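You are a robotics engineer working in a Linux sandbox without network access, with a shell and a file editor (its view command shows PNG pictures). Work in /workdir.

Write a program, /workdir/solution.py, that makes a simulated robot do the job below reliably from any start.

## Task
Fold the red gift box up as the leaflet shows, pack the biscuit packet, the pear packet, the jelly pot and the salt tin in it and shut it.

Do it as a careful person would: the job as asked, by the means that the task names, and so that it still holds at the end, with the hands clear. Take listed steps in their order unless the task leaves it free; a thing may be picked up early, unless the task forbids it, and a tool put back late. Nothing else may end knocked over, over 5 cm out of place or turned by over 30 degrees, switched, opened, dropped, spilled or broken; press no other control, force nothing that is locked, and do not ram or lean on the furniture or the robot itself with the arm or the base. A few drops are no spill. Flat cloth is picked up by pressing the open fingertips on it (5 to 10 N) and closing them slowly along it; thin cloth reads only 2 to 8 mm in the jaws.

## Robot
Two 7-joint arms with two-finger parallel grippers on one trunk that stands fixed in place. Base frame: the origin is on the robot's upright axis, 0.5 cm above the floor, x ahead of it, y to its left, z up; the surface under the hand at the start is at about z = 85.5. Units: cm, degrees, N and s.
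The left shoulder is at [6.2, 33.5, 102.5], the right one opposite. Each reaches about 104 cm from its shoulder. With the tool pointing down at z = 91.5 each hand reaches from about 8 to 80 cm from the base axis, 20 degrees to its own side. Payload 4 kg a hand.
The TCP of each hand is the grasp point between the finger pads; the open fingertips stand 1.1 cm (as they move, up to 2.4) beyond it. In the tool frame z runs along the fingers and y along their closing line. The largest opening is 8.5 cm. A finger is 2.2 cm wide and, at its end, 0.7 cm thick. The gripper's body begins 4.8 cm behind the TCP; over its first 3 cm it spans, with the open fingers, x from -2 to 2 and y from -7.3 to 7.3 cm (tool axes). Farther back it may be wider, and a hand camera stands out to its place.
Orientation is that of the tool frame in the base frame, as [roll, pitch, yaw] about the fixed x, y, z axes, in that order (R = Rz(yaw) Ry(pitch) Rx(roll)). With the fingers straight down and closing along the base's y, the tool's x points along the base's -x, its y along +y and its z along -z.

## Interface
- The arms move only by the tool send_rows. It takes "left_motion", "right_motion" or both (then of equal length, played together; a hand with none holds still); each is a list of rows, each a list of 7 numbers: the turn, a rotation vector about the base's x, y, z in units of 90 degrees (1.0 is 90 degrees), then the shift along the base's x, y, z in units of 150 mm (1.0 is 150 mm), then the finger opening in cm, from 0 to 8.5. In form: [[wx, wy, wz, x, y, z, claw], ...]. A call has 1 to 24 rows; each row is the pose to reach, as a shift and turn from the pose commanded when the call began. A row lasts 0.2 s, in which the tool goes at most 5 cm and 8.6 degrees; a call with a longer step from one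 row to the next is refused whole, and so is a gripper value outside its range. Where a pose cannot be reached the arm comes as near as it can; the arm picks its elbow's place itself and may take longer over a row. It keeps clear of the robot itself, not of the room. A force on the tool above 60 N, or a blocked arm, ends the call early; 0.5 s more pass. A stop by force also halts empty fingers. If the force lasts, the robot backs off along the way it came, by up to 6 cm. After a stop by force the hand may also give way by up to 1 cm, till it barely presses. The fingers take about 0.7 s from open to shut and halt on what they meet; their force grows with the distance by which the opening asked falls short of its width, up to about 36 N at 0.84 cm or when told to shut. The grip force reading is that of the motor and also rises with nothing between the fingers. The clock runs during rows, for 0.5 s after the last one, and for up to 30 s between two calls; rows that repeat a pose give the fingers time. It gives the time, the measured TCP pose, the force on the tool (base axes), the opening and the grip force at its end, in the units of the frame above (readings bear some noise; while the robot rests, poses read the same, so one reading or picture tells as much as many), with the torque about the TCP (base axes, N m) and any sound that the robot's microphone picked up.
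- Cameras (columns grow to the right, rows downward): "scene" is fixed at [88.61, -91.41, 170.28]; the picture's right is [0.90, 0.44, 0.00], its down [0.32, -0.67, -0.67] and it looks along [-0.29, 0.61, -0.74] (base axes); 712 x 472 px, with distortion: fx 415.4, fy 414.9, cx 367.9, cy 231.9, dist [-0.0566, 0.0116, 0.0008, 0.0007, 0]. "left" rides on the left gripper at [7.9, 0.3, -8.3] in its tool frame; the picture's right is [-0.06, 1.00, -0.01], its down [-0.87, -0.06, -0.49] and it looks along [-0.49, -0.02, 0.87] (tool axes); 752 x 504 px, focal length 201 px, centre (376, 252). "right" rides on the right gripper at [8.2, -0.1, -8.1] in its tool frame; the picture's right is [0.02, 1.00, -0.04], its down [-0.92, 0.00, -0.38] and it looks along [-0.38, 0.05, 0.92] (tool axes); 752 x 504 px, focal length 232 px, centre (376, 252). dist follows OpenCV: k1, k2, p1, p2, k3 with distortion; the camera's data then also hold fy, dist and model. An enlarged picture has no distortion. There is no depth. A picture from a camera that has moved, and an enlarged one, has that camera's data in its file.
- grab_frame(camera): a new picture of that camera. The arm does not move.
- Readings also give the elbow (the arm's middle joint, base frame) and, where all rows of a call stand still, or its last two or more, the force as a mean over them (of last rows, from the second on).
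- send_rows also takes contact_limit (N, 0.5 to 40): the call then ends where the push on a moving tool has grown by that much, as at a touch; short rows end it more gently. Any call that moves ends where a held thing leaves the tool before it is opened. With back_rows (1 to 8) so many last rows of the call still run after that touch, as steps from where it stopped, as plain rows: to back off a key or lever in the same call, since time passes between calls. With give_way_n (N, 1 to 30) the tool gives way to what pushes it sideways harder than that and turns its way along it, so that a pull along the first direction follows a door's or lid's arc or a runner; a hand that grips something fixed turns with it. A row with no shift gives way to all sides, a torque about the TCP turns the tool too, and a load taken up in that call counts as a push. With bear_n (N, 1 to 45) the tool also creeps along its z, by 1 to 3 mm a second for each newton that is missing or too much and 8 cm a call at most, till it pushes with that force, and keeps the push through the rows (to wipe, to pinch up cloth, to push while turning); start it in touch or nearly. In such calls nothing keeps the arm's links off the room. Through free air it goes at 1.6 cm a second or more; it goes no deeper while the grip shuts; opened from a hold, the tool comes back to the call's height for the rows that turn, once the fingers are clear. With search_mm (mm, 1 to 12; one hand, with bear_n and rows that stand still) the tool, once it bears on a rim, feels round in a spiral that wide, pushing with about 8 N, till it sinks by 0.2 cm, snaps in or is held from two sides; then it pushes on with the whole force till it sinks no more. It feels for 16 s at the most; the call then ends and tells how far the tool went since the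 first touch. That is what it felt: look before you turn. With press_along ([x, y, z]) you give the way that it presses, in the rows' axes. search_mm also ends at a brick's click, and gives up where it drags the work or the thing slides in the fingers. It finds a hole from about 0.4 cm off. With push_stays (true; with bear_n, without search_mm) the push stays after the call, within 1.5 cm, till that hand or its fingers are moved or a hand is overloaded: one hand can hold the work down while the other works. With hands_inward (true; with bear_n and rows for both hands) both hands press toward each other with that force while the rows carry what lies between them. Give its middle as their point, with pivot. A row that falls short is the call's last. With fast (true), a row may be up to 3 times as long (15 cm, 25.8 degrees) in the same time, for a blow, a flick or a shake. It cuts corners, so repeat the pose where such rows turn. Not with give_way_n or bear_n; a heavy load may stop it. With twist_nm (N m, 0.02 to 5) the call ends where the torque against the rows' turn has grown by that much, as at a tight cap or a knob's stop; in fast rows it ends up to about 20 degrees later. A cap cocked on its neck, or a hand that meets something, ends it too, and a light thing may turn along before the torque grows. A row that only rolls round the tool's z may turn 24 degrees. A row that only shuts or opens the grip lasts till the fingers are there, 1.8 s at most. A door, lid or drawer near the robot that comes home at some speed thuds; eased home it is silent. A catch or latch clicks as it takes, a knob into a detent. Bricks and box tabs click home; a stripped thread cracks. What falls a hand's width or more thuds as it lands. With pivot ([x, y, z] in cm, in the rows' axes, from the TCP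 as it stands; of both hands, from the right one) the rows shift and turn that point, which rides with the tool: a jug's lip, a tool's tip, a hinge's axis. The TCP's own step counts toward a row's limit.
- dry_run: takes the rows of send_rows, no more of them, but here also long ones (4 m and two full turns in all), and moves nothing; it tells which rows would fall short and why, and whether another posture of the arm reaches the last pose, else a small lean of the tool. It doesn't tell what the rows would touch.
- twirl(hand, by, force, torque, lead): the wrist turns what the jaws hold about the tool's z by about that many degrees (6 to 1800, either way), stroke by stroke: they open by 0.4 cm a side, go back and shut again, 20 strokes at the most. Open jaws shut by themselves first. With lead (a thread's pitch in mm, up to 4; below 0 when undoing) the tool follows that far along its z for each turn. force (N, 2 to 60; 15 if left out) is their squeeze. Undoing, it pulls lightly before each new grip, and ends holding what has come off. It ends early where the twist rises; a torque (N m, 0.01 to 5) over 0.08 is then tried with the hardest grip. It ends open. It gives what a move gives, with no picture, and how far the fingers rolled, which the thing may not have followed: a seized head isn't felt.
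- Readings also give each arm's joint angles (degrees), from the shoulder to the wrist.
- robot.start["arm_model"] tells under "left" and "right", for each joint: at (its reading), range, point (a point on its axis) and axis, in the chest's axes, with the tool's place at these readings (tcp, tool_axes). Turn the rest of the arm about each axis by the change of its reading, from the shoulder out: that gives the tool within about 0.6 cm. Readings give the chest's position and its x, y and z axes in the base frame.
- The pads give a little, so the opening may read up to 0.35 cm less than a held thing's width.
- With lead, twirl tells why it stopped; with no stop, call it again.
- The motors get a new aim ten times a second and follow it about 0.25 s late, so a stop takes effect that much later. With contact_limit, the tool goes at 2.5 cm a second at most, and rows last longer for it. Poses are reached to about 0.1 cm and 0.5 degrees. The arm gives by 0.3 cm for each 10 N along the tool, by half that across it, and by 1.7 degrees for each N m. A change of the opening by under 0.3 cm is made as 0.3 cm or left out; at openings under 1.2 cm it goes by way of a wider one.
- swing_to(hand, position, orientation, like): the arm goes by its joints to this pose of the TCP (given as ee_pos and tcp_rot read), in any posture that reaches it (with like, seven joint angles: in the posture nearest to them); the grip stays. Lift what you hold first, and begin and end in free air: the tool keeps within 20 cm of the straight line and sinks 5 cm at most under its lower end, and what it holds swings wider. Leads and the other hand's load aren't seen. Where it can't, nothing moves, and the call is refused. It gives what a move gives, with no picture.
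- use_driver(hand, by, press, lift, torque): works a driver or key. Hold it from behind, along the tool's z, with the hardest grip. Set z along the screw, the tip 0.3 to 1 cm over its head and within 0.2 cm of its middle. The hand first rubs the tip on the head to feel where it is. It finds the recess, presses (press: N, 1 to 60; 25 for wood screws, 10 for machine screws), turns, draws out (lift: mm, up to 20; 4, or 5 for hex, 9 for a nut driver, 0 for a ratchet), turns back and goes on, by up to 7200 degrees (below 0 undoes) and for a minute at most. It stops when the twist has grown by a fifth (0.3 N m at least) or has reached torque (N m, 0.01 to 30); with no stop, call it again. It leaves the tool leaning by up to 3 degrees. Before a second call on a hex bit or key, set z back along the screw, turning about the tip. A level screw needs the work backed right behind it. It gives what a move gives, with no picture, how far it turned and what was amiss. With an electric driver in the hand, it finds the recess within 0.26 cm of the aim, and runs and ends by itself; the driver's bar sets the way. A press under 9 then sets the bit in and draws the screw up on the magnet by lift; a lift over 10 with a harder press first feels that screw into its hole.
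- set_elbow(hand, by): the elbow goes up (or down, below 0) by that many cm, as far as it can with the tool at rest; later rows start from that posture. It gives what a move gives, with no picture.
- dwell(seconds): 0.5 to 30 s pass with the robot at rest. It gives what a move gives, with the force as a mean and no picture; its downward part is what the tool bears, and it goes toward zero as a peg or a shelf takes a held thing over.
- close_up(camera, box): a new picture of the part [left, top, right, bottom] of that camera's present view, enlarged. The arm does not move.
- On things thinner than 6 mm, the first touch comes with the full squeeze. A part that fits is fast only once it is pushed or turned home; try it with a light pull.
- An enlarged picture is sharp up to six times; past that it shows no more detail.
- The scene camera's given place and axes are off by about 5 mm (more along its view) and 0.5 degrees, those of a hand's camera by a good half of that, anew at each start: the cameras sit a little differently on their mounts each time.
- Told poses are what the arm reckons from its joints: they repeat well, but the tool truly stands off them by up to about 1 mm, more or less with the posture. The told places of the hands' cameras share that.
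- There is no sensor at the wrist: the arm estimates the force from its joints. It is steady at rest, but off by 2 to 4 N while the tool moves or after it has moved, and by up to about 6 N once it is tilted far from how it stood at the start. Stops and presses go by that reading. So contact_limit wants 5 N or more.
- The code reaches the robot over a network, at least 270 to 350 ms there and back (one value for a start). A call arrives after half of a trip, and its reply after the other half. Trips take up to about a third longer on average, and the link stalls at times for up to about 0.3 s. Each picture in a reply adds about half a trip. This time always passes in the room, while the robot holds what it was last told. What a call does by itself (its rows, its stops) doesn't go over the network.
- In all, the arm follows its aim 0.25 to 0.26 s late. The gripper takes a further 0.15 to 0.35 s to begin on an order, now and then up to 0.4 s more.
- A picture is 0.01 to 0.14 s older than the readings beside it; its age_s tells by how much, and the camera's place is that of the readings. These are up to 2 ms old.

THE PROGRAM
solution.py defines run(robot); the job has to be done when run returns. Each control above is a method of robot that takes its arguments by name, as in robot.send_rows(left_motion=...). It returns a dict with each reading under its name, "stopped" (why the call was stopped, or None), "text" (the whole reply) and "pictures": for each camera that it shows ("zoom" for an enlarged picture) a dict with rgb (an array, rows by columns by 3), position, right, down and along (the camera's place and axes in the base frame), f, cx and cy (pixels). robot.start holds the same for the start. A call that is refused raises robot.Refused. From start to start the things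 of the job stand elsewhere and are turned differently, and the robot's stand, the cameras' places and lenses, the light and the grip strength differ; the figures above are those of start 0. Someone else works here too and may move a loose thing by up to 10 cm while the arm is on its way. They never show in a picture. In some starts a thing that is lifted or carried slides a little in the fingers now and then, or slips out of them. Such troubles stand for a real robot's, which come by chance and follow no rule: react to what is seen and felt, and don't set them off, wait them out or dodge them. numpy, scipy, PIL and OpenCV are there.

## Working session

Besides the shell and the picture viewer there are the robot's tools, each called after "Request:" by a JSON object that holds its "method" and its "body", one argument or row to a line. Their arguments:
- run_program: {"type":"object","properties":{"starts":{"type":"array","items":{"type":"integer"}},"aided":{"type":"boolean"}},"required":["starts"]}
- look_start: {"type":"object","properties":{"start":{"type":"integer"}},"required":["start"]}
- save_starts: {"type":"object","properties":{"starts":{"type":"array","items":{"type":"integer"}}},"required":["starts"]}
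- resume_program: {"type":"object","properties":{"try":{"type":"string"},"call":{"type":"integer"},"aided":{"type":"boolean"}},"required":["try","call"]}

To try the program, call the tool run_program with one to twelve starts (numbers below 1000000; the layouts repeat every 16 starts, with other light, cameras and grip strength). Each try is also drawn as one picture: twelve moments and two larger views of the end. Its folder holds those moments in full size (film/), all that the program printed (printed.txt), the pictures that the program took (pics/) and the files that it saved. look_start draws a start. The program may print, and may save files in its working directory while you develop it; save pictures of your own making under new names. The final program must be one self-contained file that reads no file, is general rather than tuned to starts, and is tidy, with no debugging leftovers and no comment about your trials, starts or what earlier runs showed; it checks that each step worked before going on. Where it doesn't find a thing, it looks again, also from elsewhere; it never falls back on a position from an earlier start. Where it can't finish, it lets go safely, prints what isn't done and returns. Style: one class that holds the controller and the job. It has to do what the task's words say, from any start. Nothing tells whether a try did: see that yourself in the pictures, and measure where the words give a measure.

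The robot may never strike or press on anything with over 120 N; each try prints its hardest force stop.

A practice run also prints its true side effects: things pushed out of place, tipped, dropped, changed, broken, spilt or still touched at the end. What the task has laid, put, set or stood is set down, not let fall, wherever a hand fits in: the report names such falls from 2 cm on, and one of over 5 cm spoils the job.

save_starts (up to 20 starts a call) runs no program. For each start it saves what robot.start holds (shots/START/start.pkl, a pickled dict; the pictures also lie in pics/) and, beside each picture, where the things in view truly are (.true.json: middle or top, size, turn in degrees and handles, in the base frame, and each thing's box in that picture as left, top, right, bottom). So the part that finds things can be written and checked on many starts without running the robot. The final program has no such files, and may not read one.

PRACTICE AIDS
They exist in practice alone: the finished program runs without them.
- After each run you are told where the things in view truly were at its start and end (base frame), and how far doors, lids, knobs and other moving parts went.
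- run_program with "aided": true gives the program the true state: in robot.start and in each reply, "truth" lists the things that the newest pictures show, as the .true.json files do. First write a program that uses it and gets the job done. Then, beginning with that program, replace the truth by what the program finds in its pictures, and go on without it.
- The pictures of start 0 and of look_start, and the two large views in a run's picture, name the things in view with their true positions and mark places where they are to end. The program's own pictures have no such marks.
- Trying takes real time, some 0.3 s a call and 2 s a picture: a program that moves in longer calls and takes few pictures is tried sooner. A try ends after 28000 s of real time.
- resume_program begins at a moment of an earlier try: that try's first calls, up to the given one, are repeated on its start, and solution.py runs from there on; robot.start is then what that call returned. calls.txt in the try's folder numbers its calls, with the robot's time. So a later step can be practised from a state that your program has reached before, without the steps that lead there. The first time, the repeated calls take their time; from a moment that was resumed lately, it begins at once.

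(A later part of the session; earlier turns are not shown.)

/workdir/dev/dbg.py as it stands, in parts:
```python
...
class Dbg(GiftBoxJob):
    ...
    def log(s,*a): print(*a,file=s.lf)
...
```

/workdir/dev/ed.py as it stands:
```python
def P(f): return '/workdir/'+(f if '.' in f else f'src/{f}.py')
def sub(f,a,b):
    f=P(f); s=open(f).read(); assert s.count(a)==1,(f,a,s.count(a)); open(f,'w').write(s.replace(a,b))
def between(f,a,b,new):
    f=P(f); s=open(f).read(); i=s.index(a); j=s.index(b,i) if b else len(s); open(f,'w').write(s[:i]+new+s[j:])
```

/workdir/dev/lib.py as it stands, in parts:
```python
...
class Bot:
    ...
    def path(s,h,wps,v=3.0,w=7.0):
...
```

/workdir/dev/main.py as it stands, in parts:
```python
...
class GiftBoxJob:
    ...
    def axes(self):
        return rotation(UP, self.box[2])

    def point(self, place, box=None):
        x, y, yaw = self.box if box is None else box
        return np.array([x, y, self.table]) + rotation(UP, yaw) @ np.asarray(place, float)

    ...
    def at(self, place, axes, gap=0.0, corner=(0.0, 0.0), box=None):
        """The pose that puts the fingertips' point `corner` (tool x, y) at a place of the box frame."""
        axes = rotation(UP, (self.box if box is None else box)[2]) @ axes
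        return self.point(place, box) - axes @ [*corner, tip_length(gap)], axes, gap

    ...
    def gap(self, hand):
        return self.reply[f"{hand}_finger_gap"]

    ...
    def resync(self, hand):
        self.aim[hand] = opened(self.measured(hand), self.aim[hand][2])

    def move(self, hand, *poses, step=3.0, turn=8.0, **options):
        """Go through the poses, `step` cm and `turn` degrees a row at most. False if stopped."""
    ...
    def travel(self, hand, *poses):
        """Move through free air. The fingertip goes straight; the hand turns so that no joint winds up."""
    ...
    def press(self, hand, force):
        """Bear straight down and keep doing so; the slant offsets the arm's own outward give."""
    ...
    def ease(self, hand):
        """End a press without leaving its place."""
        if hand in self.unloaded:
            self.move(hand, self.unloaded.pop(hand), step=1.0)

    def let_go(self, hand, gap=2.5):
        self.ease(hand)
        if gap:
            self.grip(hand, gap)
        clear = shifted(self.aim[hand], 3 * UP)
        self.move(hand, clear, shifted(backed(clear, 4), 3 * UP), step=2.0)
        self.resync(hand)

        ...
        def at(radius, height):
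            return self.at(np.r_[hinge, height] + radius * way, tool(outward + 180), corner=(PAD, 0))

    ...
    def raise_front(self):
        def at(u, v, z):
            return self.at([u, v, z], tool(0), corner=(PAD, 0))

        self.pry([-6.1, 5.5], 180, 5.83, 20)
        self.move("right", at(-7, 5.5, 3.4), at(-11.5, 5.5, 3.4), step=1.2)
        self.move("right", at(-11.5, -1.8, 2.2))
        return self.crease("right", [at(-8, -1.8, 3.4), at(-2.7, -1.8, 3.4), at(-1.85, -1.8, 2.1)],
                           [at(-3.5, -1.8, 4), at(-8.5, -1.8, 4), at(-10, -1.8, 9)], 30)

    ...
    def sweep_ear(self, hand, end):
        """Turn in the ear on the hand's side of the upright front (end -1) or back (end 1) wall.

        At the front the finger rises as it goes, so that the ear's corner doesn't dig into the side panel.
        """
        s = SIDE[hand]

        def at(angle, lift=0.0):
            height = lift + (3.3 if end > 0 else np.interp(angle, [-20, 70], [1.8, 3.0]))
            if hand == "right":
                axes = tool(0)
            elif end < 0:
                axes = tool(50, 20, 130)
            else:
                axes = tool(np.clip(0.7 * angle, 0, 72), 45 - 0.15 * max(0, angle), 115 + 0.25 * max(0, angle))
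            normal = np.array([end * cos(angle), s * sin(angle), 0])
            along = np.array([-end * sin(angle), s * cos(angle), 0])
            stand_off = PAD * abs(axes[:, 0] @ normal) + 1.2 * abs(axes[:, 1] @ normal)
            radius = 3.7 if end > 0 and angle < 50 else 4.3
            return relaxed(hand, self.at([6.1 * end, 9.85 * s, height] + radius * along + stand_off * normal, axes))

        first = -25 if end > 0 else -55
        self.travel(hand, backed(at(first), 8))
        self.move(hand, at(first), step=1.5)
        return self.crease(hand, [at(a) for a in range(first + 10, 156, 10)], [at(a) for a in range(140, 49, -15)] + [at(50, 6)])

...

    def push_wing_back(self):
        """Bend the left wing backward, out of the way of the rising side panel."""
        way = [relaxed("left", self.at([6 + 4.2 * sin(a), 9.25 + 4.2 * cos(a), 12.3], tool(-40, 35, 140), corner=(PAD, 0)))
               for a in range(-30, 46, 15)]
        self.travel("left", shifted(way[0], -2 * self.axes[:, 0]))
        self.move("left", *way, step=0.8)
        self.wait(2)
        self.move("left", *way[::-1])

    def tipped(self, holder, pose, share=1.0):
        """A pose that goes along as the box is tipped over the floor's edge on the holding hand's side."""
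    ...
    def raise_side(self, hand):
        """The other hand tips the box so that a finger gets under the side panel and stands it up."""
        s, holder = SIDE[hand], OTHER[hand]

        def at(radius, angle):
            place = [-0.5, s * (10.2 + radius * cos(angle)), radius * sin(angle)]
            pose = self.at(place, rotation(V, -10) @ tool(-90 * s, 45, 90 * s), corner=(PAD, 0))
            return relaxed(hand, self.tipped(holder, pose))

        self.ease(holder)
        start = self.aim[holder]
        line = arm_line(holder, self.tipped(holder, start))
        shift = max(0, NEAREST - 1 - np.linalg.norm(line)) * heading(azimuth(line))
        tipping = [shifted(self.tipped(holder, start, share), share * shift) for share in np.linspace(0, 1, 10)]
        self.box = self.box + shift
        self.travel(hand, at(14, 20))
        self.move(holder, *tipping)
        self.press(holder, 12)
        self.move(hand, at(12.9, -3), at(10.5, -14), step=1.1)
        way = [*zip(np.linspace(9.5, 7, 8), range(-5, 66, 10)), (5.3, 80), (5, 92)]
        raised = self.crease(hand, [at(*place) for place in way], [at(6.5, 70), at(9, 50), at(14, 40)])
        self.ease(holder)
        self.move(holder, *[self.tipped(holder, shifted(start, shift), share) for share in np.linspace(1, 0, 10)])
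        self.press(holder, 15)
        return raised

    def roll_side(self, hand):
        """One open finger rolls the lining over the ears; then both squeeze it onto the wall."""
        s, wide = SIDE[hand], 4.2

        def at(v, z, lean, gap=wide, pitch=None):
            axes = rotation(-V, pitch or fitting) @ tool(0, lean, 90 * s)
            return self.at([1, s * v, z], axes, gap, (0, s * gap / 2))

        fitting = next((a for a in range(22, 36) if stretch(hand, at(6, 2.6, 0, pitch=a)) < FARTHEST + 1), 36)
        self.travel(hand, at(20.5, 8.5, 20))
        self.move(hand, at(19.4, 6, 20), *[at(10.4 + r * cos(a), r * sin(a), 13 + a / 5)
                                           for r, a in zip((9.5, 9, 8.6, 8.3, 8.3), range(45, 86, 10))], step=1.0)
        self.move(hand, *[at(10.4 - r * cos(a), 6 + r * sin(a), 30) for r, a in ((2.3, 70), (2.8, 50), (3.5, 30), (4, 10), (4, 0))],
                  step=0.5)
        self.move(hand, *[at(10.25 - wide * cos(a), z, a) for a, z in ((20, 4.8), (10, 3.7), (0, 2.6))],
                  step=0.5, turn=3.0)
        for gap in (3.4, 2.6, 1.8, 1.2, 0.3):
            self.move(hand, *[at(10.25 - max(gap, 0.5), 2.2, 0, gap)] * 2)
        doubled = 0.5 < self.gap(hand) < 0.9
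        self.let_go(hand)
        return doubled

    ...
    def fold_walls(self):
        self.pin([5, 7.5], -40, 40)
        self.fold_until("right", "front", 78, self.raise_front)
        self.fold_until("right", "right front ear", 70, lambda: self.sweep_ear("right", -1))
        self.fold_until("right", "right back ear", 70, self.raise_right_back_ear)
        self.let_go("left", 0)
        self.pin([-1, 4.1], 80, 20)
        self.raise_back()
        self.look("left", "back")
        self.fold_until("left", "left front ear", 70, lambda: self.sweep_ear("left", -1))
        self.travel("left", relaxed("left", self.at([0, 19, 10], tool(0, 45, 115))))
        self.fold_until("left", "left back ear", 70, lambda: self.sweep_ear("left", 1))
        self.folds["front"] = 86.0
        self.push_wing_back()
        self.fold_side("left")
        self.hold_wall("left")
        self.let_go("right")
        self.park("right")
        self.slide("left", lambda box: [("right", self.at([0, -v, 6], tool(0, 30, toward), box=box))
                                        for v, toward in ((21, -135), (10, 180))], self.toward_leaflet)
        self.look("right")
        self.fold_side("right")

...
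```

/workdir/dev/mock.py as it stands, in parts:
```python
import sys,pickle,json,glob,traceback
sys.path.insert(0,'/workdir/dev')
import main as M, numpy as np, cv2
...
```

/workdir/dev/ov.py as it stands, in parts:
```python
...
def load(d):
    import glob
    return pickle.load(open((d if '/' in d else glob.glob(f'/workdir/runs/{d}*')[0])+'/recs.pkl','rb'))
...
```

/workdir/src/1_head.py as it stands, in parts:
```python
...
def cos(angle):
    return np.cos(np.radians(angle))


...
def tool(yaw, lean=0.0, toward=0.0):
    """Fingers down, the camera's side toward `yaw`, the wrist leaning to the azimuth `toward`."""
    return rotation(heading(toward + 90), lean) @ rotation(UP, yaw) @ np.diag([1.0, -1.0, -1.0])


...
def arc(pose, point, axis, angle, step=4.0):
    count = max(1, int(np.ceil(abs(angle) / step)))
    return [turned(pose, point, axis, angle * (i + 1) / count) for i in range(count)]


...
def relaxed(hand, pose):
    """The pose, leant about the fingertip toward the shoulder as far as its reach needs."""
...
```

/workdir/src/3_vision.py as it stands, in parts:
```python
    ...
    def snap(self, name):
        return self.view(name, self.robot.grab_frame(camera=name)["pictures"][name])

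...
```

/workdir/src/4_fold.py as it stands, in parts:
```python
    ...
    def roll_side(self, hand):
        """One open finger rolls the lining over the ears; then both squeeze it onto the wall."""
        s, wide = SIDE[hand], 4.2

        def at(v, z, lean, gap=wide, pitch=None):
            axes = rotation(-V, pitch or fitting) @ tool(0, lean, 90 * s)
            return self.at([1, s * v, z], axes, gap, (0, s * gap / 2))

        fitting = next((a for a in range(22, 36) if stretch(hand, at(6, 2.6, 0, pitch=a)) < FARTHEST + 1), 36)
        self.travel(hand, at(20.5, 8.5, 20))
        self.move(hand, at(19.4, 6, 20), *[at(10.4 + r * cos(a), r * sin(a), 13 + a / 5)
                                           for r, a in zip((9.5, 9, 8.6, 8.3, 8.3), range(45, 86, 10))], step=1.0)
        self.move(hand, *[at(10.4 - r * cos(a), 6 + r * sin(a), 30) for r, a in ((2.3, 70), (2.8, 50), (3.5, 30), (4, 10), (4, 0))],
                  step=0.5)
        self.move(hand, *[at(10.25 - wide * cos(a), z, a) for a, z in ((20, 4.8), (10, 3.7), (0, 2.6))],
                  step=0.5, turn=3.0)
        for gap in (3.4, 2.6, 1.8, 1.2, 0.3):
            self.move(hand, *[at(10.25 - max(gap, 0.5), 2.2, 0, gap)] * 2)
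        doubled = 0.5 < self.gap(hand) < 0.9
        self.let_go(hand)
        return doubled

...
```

```bash
cd /workdir && W=200 ./lg 040_start0 60 125 | grep -E "BW=" | sed -E 's/^([0-9]+) .*(BW=[-0-9]+).*/\1:\2/' | tr '\n' ' '; cat > /tmp/e.py <<'EOF'
import sys; sys.path.insert(0,'/workdir/dev')
from ed import *
f='4_fold'
sub(f,'at(-1.85, -1.8, 2.1)','at(-1.95, -1.8, 2.25)')
sub(f,'first = -25 if','first = -22 if')
sub(f,'[at(a) for a in range(first + 10, 156, 10)]','[at(a) for a in np.linspace(first, 155, 20)]')
sub(f,'''        self.folds["front"] = 86.0
        self.push_wing_back()
''','')
sub(f,'''        self.travel("left", relaxed("left", self.at([0, 19, 10], tool(0, 45, 115))))
''','''        self.folds["front"] = 88.0
        self.push_wing_back()
        self.travel("left", relaxed("left", self.at([0, 19, 10], tool(0, 45, 115))))
''')
sub(f,'for a in range(-30, 46, 15)]','for a in range(-30, 51, 16)]')
sub(f,'''        self.move("left", *way[::-1])
''','''        self.move("left", *way[::-1])
        self.folds["left wing"] = -21.0
''')
sub(f,'''        self.move(hand, at(12.9, -3), at(10.5, -14), step=1.1)
        way = [*zip(np.linspace(9.5, 7, 8), range(-5, 66, 10)), (5.3, 80), (5, 92)]
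''','''        self.move(hand, at(12.9, -3), at(10.7, -14), step=1.1)
        way = (10.2, -5), (9.8, 5), (9.4, 20), (9.2, 38), (9.1, 55), (8.3, 66), (7, 76), (5.3, 85), (5, 92)
''')
sub(f,'''        self.press(holder, 15)
        return raised
''','''        self.press(holder, 15)
        if "back" not in self.locked:
            self.slacken_back()
        return raised

    def slacken_back(self):
        """Let the back wall lean out a little, so that the side's rim passes inside its top corner."""
        self.press("right", 7)
        self.ease("right")
        self.move("right", *arc(self.aim["right"], self.point([6.1, 0, 0]), self.axes[:, 1], 4, 1))
        self.press("right", 7)
''')
EOF
python3 /tmp/e.py; ./res 047_start42 95 '
j.push_wing_back()
j.raise_side("left")
j.snap("scene"); j.log("BW",j.tf["back"],j.tf["front"])
j.roll_side("left")
j.log("BW",j.tf["back"],j.tf["front"]); j.snap("left")
'
```

```text
60:BW=28 67:BW=74 69:BW=41 70:BW=35 80:BW=92 97:BW=90 98:BW=87 119:BW=88 
```

Request:
{"method": "resume_program", "body": {
  "try": "047_start42",
  "call": 95,
  "aided": true
}}

```text
start 42: the program ran to its end; ended at 338 s after 33 calls; force stops 0; side effects: gift box right back ear is still touched; picture: runs/048_start42/film.png
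truly, at the start (base frame, cm): red gift box middle [49.6, -19.5, 86.0], turned -122.0 degrees; biscuit packet middle [55.8, 22.8, 88.3], turned -122.0 degrees; red gift box inside top [50.0, -19.7, 86.1], turned -122.0 degrees; pear packet middle [52.1, 14.1, 88.3], turned 145.0 degrees; jelly pot middle [46.6, 22.7, 88.7], turned 173.0 degrees; salt tin middle [44.6, 16.8, 88.4], turned 17.0 degrees; serving board middle [49.5, 19.5, 86.5], turned -101.0 degrees; raclette cheese slice middle [45.5, 41.5, 86.7]; red gift box front wall middle [42.0, -14.8, 86.0], turned to 0.0 degrees (shut 90.0, open 0.0); cheese plate middle [49.3, 41.1, 86.3], turned 84.0 degrees; red gift box right front ear middle [35.5, -25.5, 86.0], turned to -0.0 degrees (shut 90.0, open 0.0); raclette cheese slice middle [53.1, 40.7, 86.7]; red gift box left front ear middle [48.7, -4.2, 86.0], turned to -0.0 degrees (shut 90.0, open 0.0); red gift box right outer wall middle [42.8, -30.5, 86.0], turned to 0.0 degrees (shut 90.0, open 0.0); red gift box right wall top middle [41.2, -33.2, 86.0], turned to 0.0 degrees (shut 90.0, open 0.0); red gift box left outer wall middle [56.5, -8.4, 86.0], turned to 0.0 degrees (shut 90.0, open 0.0)
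truly, at the end (base frame, cm): red gift box middle [50.3, -19.2, 86.1], turned -124.0 degrees; biscuit packet middle [55.8, 22.8, 88.3], turned -122.0 degrees; red gift box inside top [50.6, -19.4, 86.2], turned -124.0 degrees; pear packet middle [52.1, 14.1, 88.3], turned 145.0 degrees; jelly pot middle [46.6, 22.7, 88.7], turned 173.0 degrees; salt tin middle [44.6, 16.8, 88.4], turned 17.0 degrees; red gift box right back ear middle [47.6, -29.5, 88.9], turned to 86.8 degrees (shut 90.0, open 0.0); red gift box right outer wall middle [43.0, -30.0, 86.1], turned to 1.3 degrees (shut 90.0, open 0.0); red gift box right front ear middle [41.6, -25.3, 89.1], turned to 89.7 degrees (shut 90.0, open 0.0); red gift box left inner wall middle [56.6, -10.0, 92.7], turned to 64.5 degrees (shut 90.0, open 0.0); red gift box right wall top middle [41.2, -32.5, 86.1], turned to 1.2 degrees (shut 90.0, open 0.0); red gift box right lid wing middle [49.4, -32.5, 98.0], turned to -0.0 degrees (shut 90.0, open 0.0); red gift box left lid wing middle [62.8, -14.2, 98.1], turned to -22.4 degrees (shut 90.0, open 0.0); red gift box right inner wall middle [39.5, -35.1, 86.2], turned to 0.7 degrees (shut 90.0, open 0.0); red gift box back wall middle [55.4, -22.7, 89.0], turned to 87.6 degrees (shut 90.0, open 0.0); red gift box left front ear middle [52.8, -8.9, 89.3], turned to 88.4 degrees (shut 90.0, open 0.0)
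truly, parts that move: red gift box front wall turns from 90 (shut) to 0 (open) degrees: 0 at the start, 0 to 153.3 on the way, 79 at the end; red gift box right front ear turns from 90 (shut) to 0 (open) degrees: -0 at the start, -42.4 to 152 on the way, 89.7 at the end; red gift box left front ear turns from 90 (shut) to 0 (open) degrees: -0 at the start, -42.4 to 152.5 on the way, 88.4 at the end; red gift box right outer wall turns from 90 (shut) to 0 (open) degrees: 0 at the start, 0 to 15.3 on the way, 1.3 at the end; red gift box right wall top turns from 90 (shut) to 0 (open) degrees: 0 at the start, 0 to 1.4 on the way, 1.2 at the end; red gift box left outer wall turns from 90 (shut) to 0 (open) degrees: 0 at the start, -1.4 to 90.8 on the way, 89.4 at the end; red gift box left wall top turns from 90 (shut) to 0 (open) degrees: 0 at the start, 0 to 65.2 on the way, 33.4 at the end; red gift box back wall turns from 90 (shut) to 0 (open) degrees: -0 at the start, -0 to 91.8 on the way, 87.6 at the end
```

```bash
cd /workdir; ./lg 048 90 140
```

```text
96 push_wing_back/travel l[1.2,13.6,11.6] F[0,-1,2] g0.0 D56 RBE=88 RO=2 RFE=90 LBE=96 BW=92 LFE=89
97 push_wing_back l[8.5,12.6,11.6] F[-1,2,2] g0.0 D63 LW=-44 LID=-6
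99 push_wing_back l[3.2,13.5,11.7] F[0,-1,1] g0.0 D58 LW=-22
100 raise_side/ease r[4.1,-9.9,2.1] F[-1,0,1] g0.2 D33 LBE=90 BW=89 box[-0.1,0.0,-0.2]t2
101 raise_side/travel l[-0.4,21.9,12.8] F[0,1,0] g0.0 D67 LID=-1 FW=79 box[-0.2,-0.2,-0.2]t2
102 raise_side/travel l[-0.4,21.9,12.7] F[0,1,1] g0.0 D67 box[-0.2,-0.2,-0.2]t2
103 raise_side r[4.0,-10.4,2.1] F[1,1,2] g0.2 D27 RO=13 box[-0.1,-0.3,-1.2]t15
104 raise_side/press r[4.0,-10.4,1.7] F[-1,0,9] g0.2 D26 RO=15 BW=91 box[0.1,-0.3,-1.2]t15
105 raise_side l[-0.4,21.1,4.9] F[1,-2,3] g0.0 D65 box[0.1,-0.3,-1.2]t15
106 raise_side/crease l[-0.4,9.2,9.6] F[0,4,4] g0.0 D64 LO=90 box[0.1,-0.3,-1.2]t15
108 raise_side/crease l[-0.4,18.5,16.1] F[0,-1,1] g0.0 D68 box[0.1,-0.3,-1.2]t15
109 raise_side/ease r[4.0,-10.4,1.8] F[0,2,2] g0.2 D27 box[0.1,-0.3,-1.2]t15
110 raise_side r[4.0,-9.8,2.1] F[0,0,1] g0.2 D32 RO=4 BW=89 box[0.2,0.3,-2.2]t2
111 raise_side/press r[3.9,-9.9,1.7] F[0,0,12] g0.2 D32 RBE=87 RO=1 BW=92 box[0.1,0.3,-2.2]t1
112 slacken_back/press r[3.9,-9.9,1.7] F[-1,0,9] g0.2 D32 box[0.1,0.3,-2.2]t1
113 slacken_back/ease r[3.9,-9.9,1.8] F[0,0,2] g0.2 D32 box[0.2,0.2,-2.2]t1
114 raise_side/slacken_back r[4.0,-9.8,2.0] F[1,0,2] g0.2 D34 BW=86 box[0.2,0.3,-2.2]t1
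115 slacken_back/press r[4.0,-9.9,1.9] F[0,1,5] g0.2 D34 box[0.2,0.3,-2.2]t1
BW 87.5 79.0
117 roll_side/travel l[1.2,22.4,7.9] F[0,-2,2] g4.16 D59 box[0.2,0.3,-2.2]t1
118 roll_side l[1.4,12.9,7.3] F[-1,0,2] g4.16 D59 LT=2 LO=88 box[0.1,0.2,-2.2]t1
119 roll_side l[1.4,8.4,5.4] F[0,3,8] g4.32/1.4 D58 LBE=103 LFE=97 LI=30 LT=65 LO=91 box[0.0,0.1,-1.2]t0
120 roll_side l[1.0,8.2,2.6] F[1,0,2] g4.2 D58 LBE=90 LFE=93 LI=78 LT=59 box[0.1,0.1,-1.2]t0
121 roll_side l[0.9,8.5,2.2] F[0,-1,0] g3.48 D58 LI=88 box[0.0,0.0,-1.2]t0
122 roll_side l[1.0,9.0,2.2] F[0,-2,0] g2.52 D58 LFE=91 LI=98 box[0.1,0.1,-1.2]t0
123 roll_side l[1.0,9.4,2.1] F[0,-2,2] g1.8/1.8 D58 LI=106 box[0.1,0.1,-1.2]t0
124 roll_side l[0.9,9.6,2.2] F[0,-1,2] g1.24/1.7 D57 LI=112 box[0.0,0.0,-1.2]t0
125 roll_side l[1.0,9.9,2.1] F[-1,-1,2] g0.68 D57 LI=119 LT=61 box[0.1,0.1,-1.2]t0
126 let_go/grip l[1.0,9.8,2.2] F[0,-2,2] g2.48 D57 LFE=89 LI=110 LT=56 box[0.1,0.1,-1.2]t0
127 roll_side/let_go l[-0.5,9.8,11.8] F[0,-2,0] g2.48 D59 LI=64 LT=33 box[0.2,0.2,-2.2]t1
BW 87.6 79.0
```

```bash
cd /workdir && for s in 32 42; do W=300 ./lg 047_start$s 20 112 | grep -E "FW=" | sed -E 's/^([0-9]+) ([^ ]*) .*(FW=[-0-9]+).*/\1:\2:\3/' | tr '\n' ' '; echo; done; cd dev; python3 -c "
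from ov import *
for d in ('047_start32','047_start42','045_start35','045_start36','045_start39','045_start43','045_start46','045_start42'):
    print(d,[(r['n'],r['tf']['front']) for r in load(d) if 'front' in r['fresh'] and r['tf']['front']>5])
"
```

```text
30:raise_front/pry:FW=41 31:raise_front:FW=36 33:raise_front/crease:FW=149 34:crease/wait:FW=153 35:raise_front/crease:FW=91 40:sweep_ear/crease:FW=85 
29:raise_front/pry:FW=40 30:raise_front:FW=35 32:raise_front/crease:FW=149 33:crease/wait:FW=153 34:raise_front/crease:FW=91 39:sweep_ear/crease:FW=84 83:sweep_ear/crease:FW=82 84:crease/wait:FW=79 
047_start32 [(36, 90.7), (43, 83.9), (50, 83.9), (61, 83.9), (68, 83.9), (80, 83.9), (90, 83.9), (130, 90.4)]
047_start42 [(35, 90.7), (42, 83.6), (50, 83.6), (57, 83.6), (69, 83.6), (79, 83.6), (184, 86.2)]
045_start35 [(33, 90.2), (46, 84.6), (52, 84.6), (63, 84.6), (72, 84.6), (155, 86.7)]
045_start36 [(33, 90.3), (53, 79.0), (64, 79.1), (74, 79.1), (83, 79.1), (192, 88.2)]
045_start39 [(34, 90.4), (54, 83.0), (65, 83.0), (75, 83.0), (84, 83.2), (137, 90.0), (169, 90.3)]
045_start43 [(33, 90.8), (52, 79.9), (63, 80.1), (72, 80.1), (100, 89.1), (158, 73.4), (163, 73.4)]
045_start46 [(33, 90.8), (47, 84.4), (53, 79.7), (64, 77.1), (73, 77.9), (138, 88.2), (156, 89.0)]
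045_start42 [(33, 90.6), (39, 84.6), (46, 84.6), (52, 84.6), (63, 84.6), (72, 84.6), (157, 86.3)]
```

```bash
cd /workdir && cat > /tmp/e.py <<'EOF'
import sys; sys.path.insert(0,'/workdir/dev')
from ed import *
f='4_fold'
sub(f,'(3.5, 30), (4, 10), (4, 0))','(3.4, 30), (3.7, 10), (3.7, 0))')
sub(f,'10.25 - wide * cos(a), z, a) for a, z in ((20, 4.8), (10, 3.7), (0, 2.6))','10.3 - wide * cos(a), z, a) for a, z in ((20, 4.8), (10, 3.7), (0, 2.6))')
sub(f,'''        for gap in (3.4, 2.6, 1.8, 1.2, 0.3):
            self.move(hand, *[at(10.25 - max(gap, 0.5), 2.2, 0, gap)] * 2)
        doubled = 0.5 < self.gap(hand) < 0.9
''','''        for gap in (3.4, 2.6, 1.8, 1.2, 0.0):
            self.move(hand, *[at(9.95 - gap + 0.3 * (gap > 0), 2.6, 0, gap)] * 2)
        doubled = 0.5 < self.gap(hand) < 0.9
        for z in (2.2,1.8,1.4,1.0,0.6):
            self.move(hand, at(9.95, z, 0, 0), step=0.2); self.snap("scene")
        self.resync(hand)
        self.move(hand, at(9.95, 2.6, 0, 0))
''')
EOF
cp src/4_fold.py /tmp/4_fold.bak; python3 /tmp/e.py; ./res 047_start42 95 '
j.raise_side("left")
j.snap("scene"); j.log("BW",j.tf["back"],j.tf["front"])
j.roll_side("left")
j.park("left"); j.snap("left"); j.log("BW",j.tf["back"],j.tf["front"])
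'
```

```text
(no output)
```

Request:
{"method": "resume_program", "body": {
  "try": "047_start42",
  "call": 95,
  "aided": true
}}

```text
start 42: the program ran to its end; ended at 340 s after 41 calls; force stops 0; side effects: gift box right back ear is still touched; picture: runs/049_start42/film.png
truly, at the start (base frame, cm): red gift box middle [49.6, -19.5, 86.0], turned -122.0 degrees; biscuit packet middle [55.8, 22.8, 88.3], turned -122.0 degrees; red gift box inside top [50.0, -19.7, 86.1], turned -122.0 degrees; pear packet middle [52.1, 14.1, 88.3], turned 145.0 degrees; jelly pot middle [46.6, 22.7, 88.7], turned 173.0 degrees; salt tin middle [44.6, 16.8, 88.4], turned 17.0 degrees; serving board middle [49.5, 19.5, 86.5], turned -101.0 degrees; raclette cheese slice middle [45.5, 41.5, 86.7]; red gift box front wall middle [42.0, -14.8, 86.0], turned to 0.0 degrees (shut 90.0, open 0.0); cheese plate middle [49.3, 41.1, 86.3], turned 84.0 degrees; red gift box right front ear middle [35.5, -25.5, 86.0], turned to -0.0 degrees (shut 90.0, open 0.0); raclette cheese slice middle [53.1, 40.7, 86.7]; red gift box left front ear middle [48.7, -4.2, 86.0], turned to -0.0 degrees (shut 90.0, open 0.0); red gift box right outer wall middle [42.8, -30.5, 86.0], turned to 0.0 degrees (shut 90.0, open 0.0); red gift box right wall top middle [41.2, -33.2, 86.0], turned to 0.0 degrees (shut 90.0, open 0.0); red gift box left outer wall middle [56.5, -8.4, 86.0], turned to 0.0 degrees (shut 90.0, open 0.0)
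truly, at the end (base frame, cm): red gift box middle [50.2, -19.2, 86.1], turned -124.0 degrees; red gift box inside top [50.6, -19.5, 86.2], turned -124.0 degrees; pear packet middle [52.1, 14.1, 88.3], turned 145.0 degrees; jelly pot middle [46.6, 22.7, 88.7], turned 173.0 degrees; salt tin middle [44.6, 16.8, 88.4], turned 17.0 degrees; red gift box right back ear middle [47.5, -29.5, 88.9], turned to 87.1 degrees (shut 90.0, open 0.0); red gift box right outer wall middle [42.9, -30.0, 86.1], turned to 2.8 degrees (shut 90.0, open 0.0); red gift box right front ear middle [41.6, -25.3, 89.1], turned to 89.7 degrees (shut 90.0, open 0.0); red gift box right wall top middle [41.2, -32.6, 86.3], turned to 1.2 degrees (shut 90.0, open 0.0); red gift box right lid wing middle [49.3, -32.5, 98.0], turned to -0.0 degrees (shut 90.0, open 0.0); red gift box right inner wall middle [39.5, -35.1, 86.5], turned to 0.7 degrees (shut 90.0, open 0.0); red gift box back wall middle [55.4, -22.7, 89.0], turned to 87.7 degrees (shut 90.0, open 0.0); red gift box lid middle [55.7, -23.0, 97.8], turned to -1.1 degrees (shut 90.0, open 0.0); red gift box front wall middle [44.9, -15.6, 88.9], turned to 83.2 degrees (shut 90.0, open 0.0); red gift box left wall top middle [57.9, -7.9, 90.9], turned to 33.2 degrees (shut 90.0, open 0.0); red gift box tuck flap middle [56.1, -23.4, 106.4], turned to -0.0 degrees (shut 90.0, open 0.0)
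truly, parts that move: red gift box front wall turns from 90 (shut) to 0 (open) degrees: 0 at the start, 0 to 83.2 on the way, 83.2 at the end; red gift box right front ear turns from 90 (shut) to 0 (open) degrees: -0 at the start, -0 to 90 on the way, 89.7 at the end; red gift box left front ear turns from 90 (shut) to 0 (open) degrees: -0 at the start, -0 to 96.6 on the way, 88 at the end; red gift box right outer wall turns from 90 (shut) to 0 (open) degrees: 0 at the start, 0 to 15.5 on the way, 2.8 at the end; red gift box right wall top turns from 90 (shut) to 0 (open) degrees: 0 at the start, 0 to 1.5 on the way, 1.2 at the end; red gift box left outer wall turns from 90 (shut) to 0 (open) degrees: 0 at the start, -1.3 to 90.7 on the way, 51.9 at the end; red gift box right back ear turns from 90 (shut) to 0 (open) degrees: 88.5 at the start, 86.7 to 88.5 on the way, 87.1 at the end; red gift box left lid wing turns from 90 (shut) to 0 (open) degrees: 1.4 at the start, 0.8 to 1.4 on the way, 0.8 at the end
```

```bash
cd /workdir; ./lg 049 100 140
```

```text
100 raise_side/press r[4.0,-10.4,1.7] F[0,0,9] g0.2 D26 RO=16 BW=91 box[0.1,-0.3,-1.2]t15
101 raise_side l[-0.4,21.1,4.8] F[0,1,2] g0.0 D65 box[0.1,-0.3,-1.2]t15
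102 raise_side/crease l[-0.4,9.2,9.5] F[-1,3,4] g0.0 D64 LO=90 box[0.1,-0.3,-1.2]t15
104 raise_side/crease l[-0.4,18.4,16.2] F[0,0,0] g0.0 D68 LO=51 box[0.1,-0.3,-1.2]t15
105 raise_side/ease r[4.0,-10.4,1.8] F[0,0,2] g0.2 D27 box[0.0,-0.2,-1.2]t15
106 raise_side r[3.9,-9.9,2.1] F[0,0,1] g0.2 D33 RO=4 BW=89 box[0.1,0.2,-2.2]t2
107 raise_side/press r[3.9,-9.9,1.7] F[0,-1,13] g0.2 D32 BW=92 box[0.1,0.2,-2.2]t0
108 slacken_back/press r[3.9,-9.9,1.7] F[0,0,8] g0.2 D32 box[0.1,0.2,-2.2]t0
109 slacken_back/ease r[3.9,-9.9,2.0] F[0,1,2] g0.2 D32 BW=90 box[0.1,0.2,-2.2]t1
110 raise_side/slacken_back r[4.1,-9.9,2.1] F[1,0,2] g0.2 D34 BW=86 box[0.2,0.2,-2.2]t1
111 slacken_back/press r[4.0,-10.0,1.9] F[1,0,5] g0.2 D34 RBE=87 box[0.2,0.2,-3.2]t0
BW 87.6 79.0
113 roll_side/travel l[1.2,22.5,7.7] F[-1,-1,1] g4.16 D59 box[0.1,0.2,-2.2]t0
114 roll_side l[1.4,12.8,7.3] F[1,0,0] g4.16 D59 LT=2 LO=89 box[0.1,0.2,-2.2]t0
115 roll_side l[1.4,8.5,5.2] F[-1,2,6] g4.32/1.2 D58 LBE=100 LFE=97 LT=63 LO=91 LI=38 box[0.0,0.1,-2.2]t0
116 roll_side l[0.9,8.2,2.6] F[-1,-2,3] g4.2 D58 LBE=90 LFE=93 LT=61 LI=76 FW=81 box[0.0,0.1,-2.2]t0
117 roll_side l[0.9,8.7,2.6] F[-1,0,1] g3.28/2.1 D58 LI=84 box[0.0,0.1,-2.2]t0
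118 roll_side l[1.0,8.9,2.6] F[-1,0,1] g2.64/2.6 D58 LI=91 box[0.1,0.1,-2.2]t0
119 roll_side l[1.0,9.4,2.6] F[-1,0,2] g1.68/2.4 D58 LI=104 box[0.1,0.1,-2.2]t0
120 roll_side l[0.9,9.6,2.6] F[1,-2,1] g1.24/2.1 D58 LFE=91 LI=109 box[0.0,0.0,-2.2]t0
121 roll_side l[0.9,9.9,2.6] F[-2,0,2] g0.68 D57 LI=117 box[0.0,0.0,-2.2]t0
122 roll_side l[1.0,9.9,2.6] F[-3,0,6] g0.64 D57 box[0.1,0.1,-2.2]t0
124 roll_side l[1.0,9.9,2.6] F[-3,0,9] g0.64 D57 LI=119 box[0.1,0.1,-2.2]t0
125 roll_side BW=88 box[0.1,0.1,-2.2]t0
126 roll_side l[1.1,9.9,2.6] F[-5,-1,15] g0.64 D57 LT=59 box[0.1,0.1,-2.2]t0
128 roll_side l[1.1,9.9,2.6] F[-7,0,20] g0.64 D57 LI=122 box[0.1,0.1,-2.2]t0
130 roll_side l[1.1,9.9,2.5] F[-9,0,24] g0.64 D57 box[0.1,0.1,-2.2]t0
132 roll_side l[1.1,9.9,2.5] F[-8,0,23] g0.68 D57 box[0.1,0.1,-2.2]t0
133 let_go/grip l[1.0,9.9,2.6] F[0,-2,1] g2.52 D57 LT=53 LI=111 box[0.1,0.1,-2.2]t0
134 roll_side/let_go l[-0.6,10.0,10.3] F[0,-1,0] g2.48 D59 LFE=88 LT=33 LO=52 LI=73 box[0.1,0.2,-2.2]t0
135 park/travel l[-8.0,24.1,16.0] F[0,-1,0] g0.0 D55 FW=83 box[0.1,0.2,-2.2]t0
BW 87.7 83.2
```

```bash
cd /workdir && cat > /tmp/e.py <<'EOF'
import sys; sys.path.insert(0,'/workdir/dev')
from ed import *
f='4_fold'
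between(f,'        for gap in (3.4, 2.6','        self.let_go(hand)\n        return doubled','''        for gap in (3.4, 2.6, 1.8, 1.2, 0.4):
            self.move(hand, *[at(10.25 - max(gap, 0.5), 2.6, 0, gap)] * 2)
        doubled = 0.5 < self.gap(hand) < 0.9
        self.log(self.reply["left_gripper_force"])
        for z in (2.2,1.8,1.4,1.0,0.6,0.2):
            self.move(hand, at(9.75, z, 0, 0.4), step=0.2)
        self.resync(hand)
''')
sub(f,'''    def push_wing_back(self)''','''    def square_front(self):
        """Press the left front ear down on the floor, which stands the front wall upright."""
        def at(z):
            return relaxed("left", self.at([-2.6, 9.8, z], tool(50, 20, 130)))

        self.move("left", at(8.5), at(6.8))
        self.move("left", *[at(5.2)] * 4, step=0.3)
        self.move("left", at(9))

    def push_wing_back(self)''')
sub(f,'''        self.folds["front"] = 88.0
''','''        self.square_front()
''')
EOF
python3 /tmp/e.py; ./res 047_start42 95 '
j.raise_side("left")
j.snap("scene"); j.log("BW",j.tf["back"],j.tf["front"])
j.roll_side("left")
j.park("left"); j.snap("left"); j.log("BW",j.tf["back"],j.tf["front"])
'
```

```text
(no output)
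```

Request:
{"method": "resume_program", "body": {
  "try": "047_start42",
  "call": 95,
  "aided": true
}}

```text
start 42: the program ran to its end; ended at 338 s after 36 calls; force stops 0; side effects: gift box right back ear is still touched; picture: runs/050_start42/film.png
truly, at the start (base frame, cm): red gift box middle [49.6, -19.5, 86.0], turned -122.0 degrees; biscuit packet middle [55.8, 22.8, 88.3], turned -122.0 degrees; red gift box inside top [50.0, -19.7, 86.1], turned -122.0 degrees; pear packet middle [52.1, 14.1, 88.3], turned 145.0 degrees; jelly pot middle [46.6, 22.7, 88.7], turned 173.0 degrees; salt tin middle [44.6, 16.8, 88.4], turned 17.0 degrees; serving board middle [49.5, 19.5, 86.5], turned -101.0 degrees; raclette cheese slice middle [45.5, 41.5, 86.7]; red gift box front wall middle [42.0, -14.8, 86.0], turned to 0.0 degrees (shut 90.0, open 0.0); cheese plate middle [49.3, 41.1, 86.3], turned 84.0 degrees; red gift box right front ear middle [35.5, -25.5, 86.0], turned to -0.0 degrees (shut 90.0, open 0.0); raclette cheese slice middle [53.1, 40.7, 86.7]; red gift box left front ear middle [48.7, -4.2, 86.0], turned to -0.0 degrees (shut 90.0, open 0.0); red gift box right outer wall middle [42.8, -30.5, 86.0], turned to 0.0 degrees (shut 90.0, open 0.0); red gift box right wall top middle [41.2, -33.2, 86.0], turned to 0.0 degrees (shut 90.0, open 0.0); red gift box left outer wall middle [56.5, -8.4, 86.0], turned to 0.0 degrees (shut 90.0, open 0.0)
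truly, at the end (base frame, cm): red gift box middle [50.2, -19.2, 86.0], turned -125.0 degrees; red gift box inside top [50.6, -19.5, 86.1], turned -125.0 degrees; pear packet middle [52.1, 14.1, 88.3], turned 145.0 degrees; jelly pot middle [46.6, 22.7, 88.7], turned 173.0 degrees; salt tin middle [44.6, 16.8, 88.4], turned 17.0 degrees; red gift box right back ear middle [47.4, -29.5, 88.9], turned to 86.5 degrees (shut 90.0, open 0.0); red gift box right outer wall middle [42.9, -29.9, 86.1], turned to 1.6 degrees (shut 90.0, open 0.0); red gift box right front ear middle [41.6, -25.2, 89.1], turned to 89.7 degrees (shut 90.0, open 0.0); red gift box right wall top middle [41.1, -32.5, 86.2], turned to 1.2 degrees (shut 90.0, open 0.0); red gift box right lid wing middle [49.3, -32.5, 98.0], turned to -0.0 degrees (shut 90.0, open 0.0); red gift box right inner wall middle [39.3, -35.1, 86.4], turned to 0.7 degrees (shut 90.0, open 0.0); red gift box back wall middle [55.3, -22.8, 88.9], turned to 87.7 degrees (shut 90.0, open 0.0); red gift box lid middle [55.7, -23.0, 97.8], turned to -1.1 degrees (shut 90.0, open 0.0); red gift box front wall middle [44.9, -15.6, 88.9], turned to 83.3 degrees (shut 90.0, open 0.0); red gift box left wall top middle [58.0, -8.0, 90.8], turned to 32.9 degrees (shut 90.0, open 0.0); red gift box tuck flap middle [56.2, -23.3, 106.4], turned to -0.0 degrees (shut 90.0, open 0.0)
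truly, parts that move: red gift box front wall turns from 90 (shut) to 0 (open) degrees: 0 at the start, 0 to 83.3 on the way, 83.3 at the end; red gift box right front ear turns from 90 (shut) to 0 (open) degrees: -0 at the start, -0 to 90 on the way, 89.7 at the end; red gift box left front ear turns from 90 (shut) to 0 (open) degrees: -0 at the start, -0 to 96.6 on the way, 88.4 at the end; red gift box right outer wall turns from 90 (shut) to 0 (open) degrees: 0 at the start, 0 to 15.7 on the way, 1.6 at the end; red gift box right wall top turns from 90 (shut) to 0 (open) degrees: 0 at the start, 0 to 1.5 on the way, 1.2 at the end; red gift box left outer wall turns from 90 (shut) to 0 (open) degrees: 0 at the start, -1.3 to 90.7 on the way, 51.8 at the end; red gift box right back ear turns from 90 (shut) to 0 (open) degrees: 88.5 at the start, 85.8 to 88.5 on the way, 86.5 at the end; red gift box left lid wing turns from 90 (shut) to 0 (open) degrees: 1.4 at the start, 1.1 to 1.4 on the way, 1.1 at the end
```

```bash
cd /workdir; ./lg 050 114 140;  ./res 047_start42 95 '
j.square_front()
j.snap("left"); j.log("BW",j.tf["back"],j.tf["front"])
j.raise_side("left")
j.roll_side("left")
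j.park("left"); j.snap("left"); j.log("BW",j.tf["back"],j.tf["front"])
'
```

```text
114 roll_side l[1.3,12.9,7.3] F[1,0,0] g4.16 D59 LT=2 LO=89 box[0.3,0.2,-3.2]t0
115 roll_side l[1.4,8.5,5.2] F[0,0,6] g4.28 D58 LBE=99 LFE=97 LT=63 LO=91 LI=37 box[0.2,0.1,-3.2]t0
116 roll_side l[0.9,8.2,2.6] F[1,1,4] g4.2/1.2 D58 LBE=90 LFE=93 LT=60 LI=77 FW=81 box[0.2,0.1,-3.2]t0
117 roll_side l[0.9,8.7,2.6] F[-1,0,2] g3.28/1.2 D58 LI=86 box[0.2,0.1,-2.2]t0
118 roll_side l[1.0,9.0,2.6] F[-2,0,2] g2.56/1.7 D58 LT=58 LI=95 box[0.2,0.1,-3.2]t0
119 roll_side l[0.9,9.4,2.6] F[-1,0,1] g1.76/3.1 D58 LI=105 box[0.2,0.1,-2.2]t0
120 roll_side l[0.9,9.7,2.6] F[-1,0,1] g1.24/3.1 D58 LFE=91 LI=112 box[0.2,0.1,-2.2]t0
121 roll_side l[0.8,9.9,2.6] F[-3,-2,1] g0.72 D57 LT=61 LI=119 box[0.1,0.1,-2.2]t0
13.8
122 roll_side l[0.9,9.9,2.5] F[-5,-1,7] g0.72 D57 box[0.2,0.1,-2.2]t0
123 roll_side l[0.9,9.9,2.5] F[-7,-1,12] g0.72 D57 box[0.2,0.1,-2.2]t0
124 roll_side l[1.0,9.9,2.5] F[-8,-1,16] g0.72 D57 box[0.2,0.1,-2.2]t0
125 roll_side l[1.0,9.9,2.4] F[-9,0,17] g0.72 D57 box[0.2,0.1,-2.2]t0
126 roll_side l[1.1,9.9,2.2] F[-7,-1,20] g0.72 D57 box[0.2,0.1,-2.2]t0
127 roll_side l[1.2,9.9,1.8] F[-5,1,21] g0.72 D57 box[0.2,0.1,-2.2]t0
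128 let_go/grip l[1.2,9.9,1.9] F[0,-2,1] g2.52 D57 LFE=90 LT=55 LI=112 box[0.2,0.1,-2.2]t0
129 roll_side/let_go l[-0.7,9.9,9.9] F[2,-2,-1] g2.48 D59 LT=33 LO=52 LI=70 box[0.1,0.2,-3.2]t0
130 park/travel l[-8.0,24.0,15.9] F[0,-2,0] g0.0 D54 FW=83 box[0.1,0.2,-3.2]t0
BW 87.7 83.3
```

Request:
{"method": "resume_program", "body": {
  "try": "047_start42",
  "call": 95,
  "aided": true
}}

```text
start 42: the program ran to its end; ended at 346 s after 39 calls; force stops 0; side effects: gift box right back ear is still touched; picture: runs/051_start42/film.png
truly, at the start (base frame, cm): red gift box middle [49.6, -19.5, 86.0], turned -122.0 degrees; biscuit packet middle [55.8, 22.8, 88.3], turned -122.0 degrees; red gift box inside top [50.0, -19.7, 86.1], turned -122.0 degrees; pear packet middle [52.1, 14.1, 88.3], turned 145.0 degrees; jelly pot middle [46.6, 22.7, 88.7], turned 173.0 degrees; salt tin middle [44.6, 16.8, 88.4], turned 17.0 degrees; serving board middle [49.5, 19.5, 86.5], turned -101.0 degrees; raclette cheese slice middle [45.5, 41.5, 86.7]; red gift box front wall middle [42.0, -14.8, 86.0], turned to 0.0 degrees (shut 90.0, open 0.0); cheese plate middle [49.3, 41.1, 86.3], turned 84.0 degrees; red gift box right front ear middle [35.5, -25.5, 86.0], turned to -0.0 degrees (shut 90.0, open 0.0); raclette cheese slice middle [53.1, 40.7, 86.7]; red gift box left front ear middle [48.7, -4.2, 86.0], turned to -0.0 degrees (shut 90.0, open 0.0); red gift box right outer wall middle [42.8, -30.5, 86.0], turned to 0.0 degrees (shut 90.0, open 0.0); red gift box right wall top middle [41.2, -33.2, 86.0], turned to 0.0 degrees (shut 90.0, open 0.0); red gift box left outer wall middle [56.5, -8.4, 86.0], turned to 0.0 degrees (shut 90.0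, open 0.0)
truly, at the end (base frame, cm): red gift box middle [50.3, -19.2, 86.1], turned -124.0 degrees; red gift box inside top [50.6, -19.4, 86.2], turned -124.0 degrees; pear packet middle [52.1, 14.1, 88.3], turned 145.0 degrees; jelly pot middle [46.6, 22.7, 88.7], turned 173.0 degrees; salt tin middle [44.6, 16.8, 88.4], turned 17.0 degrees; red gift box right back ear middle [47.5, -29.5, 88.9], turned to 86.3 degrees (shut 90.0, open 0.0); red gift box right outer wall middle [42.9, -29.9, 86.1], turned to 1.5 degrees (shut 90.0, open 0.0); red gift box right front ear middle [41.6, -25.2, 89.1], turned to 89.7 degrees (shut 90.0, open 0.0); red gift box right wall top middle [41.1, -32.5, 86.2], turned to 1.2 degrees (shut 90.0, open 0.0); red gift box right lid wing middle [49.3, -32.5, 98.0], turned to -0.0 degrees (shut 90.0, open 0.0); red gift box right inner wall middle [39.4, -35.0, 86.3], turned to 0.7 degrees (shut 90.0, open 0.0); red gift box back wall middle [55.4, -22.7, 89.0], turned to 87.7 degrees (shut 90.0, open 0.0); red gift box lid middle [55.7, -23.0, 97.8], turned to -1.1 degrees (shut 90.0, open 0.0); red gift box front wall middle [44.9, -15.6, 88.9], turned to 83.2 degrees (shut 90.0, open 0.0); red gift box left wall top middle [58.0, -7.9, 90.9], turned to 32.8 degrees (shut 90.0, open 0.0); red gift box tuck flap middle [56.2, -23.3, 106.4], turned to -0.0 degrees (shut 90.0, open 0.0)
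truly, parts that move: red gift box front wall turns from 90 (shut) to 0 (open) degrees: 0 at the start, 0 to 83.2 on the way, 83.2 at the end; red gift box right front ear turns from 90 (shut) to 0 (open) degrees: -0 at the start, -0 to 90 on the way, 89.7 at the end; red gift box left front ear turns from 90 (shut) to 0 (open) degrees: -0 at the start, -0 to 96.5 on the way, 88.5 at the end; red gift box right outer wall turns from 90 (shut) to 0 (open) degrees: 0 at the start, 0 to 15.5 on the way, 1.5 at the end; red gift box right wall top turns from 90 (shut) to 0 (open) degrees: 0 at the start, 0 to 1.5 on the way, 1.2 at the end; red gift box left outer wall turns from 90 (shut) to 0 (open) degrees: 0 at the start, -1.3 to 90.6 on the way, 51.8 at the end; red gift box right back ear turns from 90 (shut) to 0 (open) degrees: 88.5 at the start, 85.5 to 88.5 on the way, 86.3 at the end; red gift box left lid wing turns from 90 (shut) to 0 (open) degrees: 1.4 at the start, 1.3 to 1.4 on the way, 1.3 at the end
```

```bash
cd /workdir; ./lg 051 95 99; ./lg 051 116 140
```

```text
96 square_front l[-2.6,9.8,6.7] F[0,-1,2] g0.0 D59 RBE=88 RO=2 RFE=90 LBE=96 BW=92 LFE=89 FW=79
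97 square_front l[-2.4,9.8,5.6] F[3,-2,7] g0.0 D59 FW=81
98 square_front l[-2.6,9.8,9.0] F[-1,-1,-1] g0.0 D60
BW 91.8 81.4
116 roll_side/travel l[1.2,22.4,7.8] F[0,-2,2] g4.16 D59 box[0.3,0.2,-3.2]t0
117 roll_side l[1.4,12.9,7.2] F[-1,1,2] g4.16 D59 LT=2 LO=89 LI=2 box[0.3,0.2,-3.2]t0
118 roll_side l[1.4,8.4,5.3] F[0,1,6] g4.28 D58 LBE=98 LFE=96 LT=63 LO=91 LI=36 box[0.2,0.1,-3.2]t0
119 roll_side l[0.9,8.2,2.7] F[1,0,5] g4.24/1.4 D58 LBE=93 LFE=93 LT=58 LI=78 FW=81 box[0.2,0.1,-2.2]t0
120 roll_side l[0.9,8.5,2.6] F[-2,1,2] g3.48/2.1 D58 LBE=91 LT=56 LI=87 box[0.2,0.1,-2.2]t0
121 roll_side l[0.9,8.9,2.6] F[-1,1,1] g2.64/1.9 D58 LI=96 box[0.2,0.1,-2.2]t0
122 roll_side l[1.0,9.4,2.6] F[-1,-1,2] g1.76/3.0 D58 LFE=91 LI=108 box[0.2,0.1,-2.2]t0
123 roll_side l[1.0,9.7,2.6] F[0,-1,1] g1.24/3.1 D57 LI=114 box[0.2,0.1,-2.2]t0
124 roll_side l[0.9,9.9,2.6] F[-1,0,2] g0.68 D57 LT=58 LI=121 box[0.1,0.1,-2.2]t0
7.8
125 roll_side l[1.0,9.9,2.6] F[-2,0,7] g0.72 D57 box[0.2,0.1,-2.2]t0
126 roll_side l[1.0,9.9,2.5] F[-5,1,11] g0.72 D57 box[0.2,0.1,-2.2]t0
127 roll_side l[1.1,9.9,2.4] F[-4,2,14] g0.72 D57 box[0.2,0.1,-2.2]t0
128 roll_side l[1.2,9.9,2.1] F[-1,1,15] g0.72 D57 box[0.2,0.1,-2.2]t0
129 roll_side l[1.3,9.9,1.7] F[-1,1,15] g0.72 D57 box[0.2,0.1,-2.2]t0
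130 roll_side l[1.3,9.9,1.3] F[0,1,16] g0.72 D57 box[0.2,0.1,-2.2]t0
131 let_go/grip l[1.2,9.9,1.3] F[1,-1,3] g2.52 D57 LBE=90 LFE=90 LT=54 LI=114 box[0.1,0.1,-2.2]t0
132 roll_side/let_go l[-0.6,9.8,9.9] F[1,-3,0] g2.52 D59 LT=33 LO=52 LI=72 box[0.1,0.2,-2.2]t0
133 park/travel l[-8.1,24.0,16.0] F[1,0,1] g0.0 D54 FW=83 box[0.2,0.2,-2.2]t0
BW 87.7 83.2
```

```bash
cd /workdir && ls runs/051_start42/pics | grep png | tr '\n' ' ' | cut -c1-900; ls runs/051_start42/film; head -100 runs/051_start42/calls.txt | tail -3
```

```text
124_left.png 128_left.png 168_left.png 
00_254s.png
01_267s.png
02_267s.png
03_284s.png
04_284s.png
05_299s.png
06_299s.png
07_315s.png
08_315s.png
09_332s.png
10_332s.png
11_346s.png
98 259.8 s send_rows
99 260.1 s grab_frame
100 261.5 s send_rows
```

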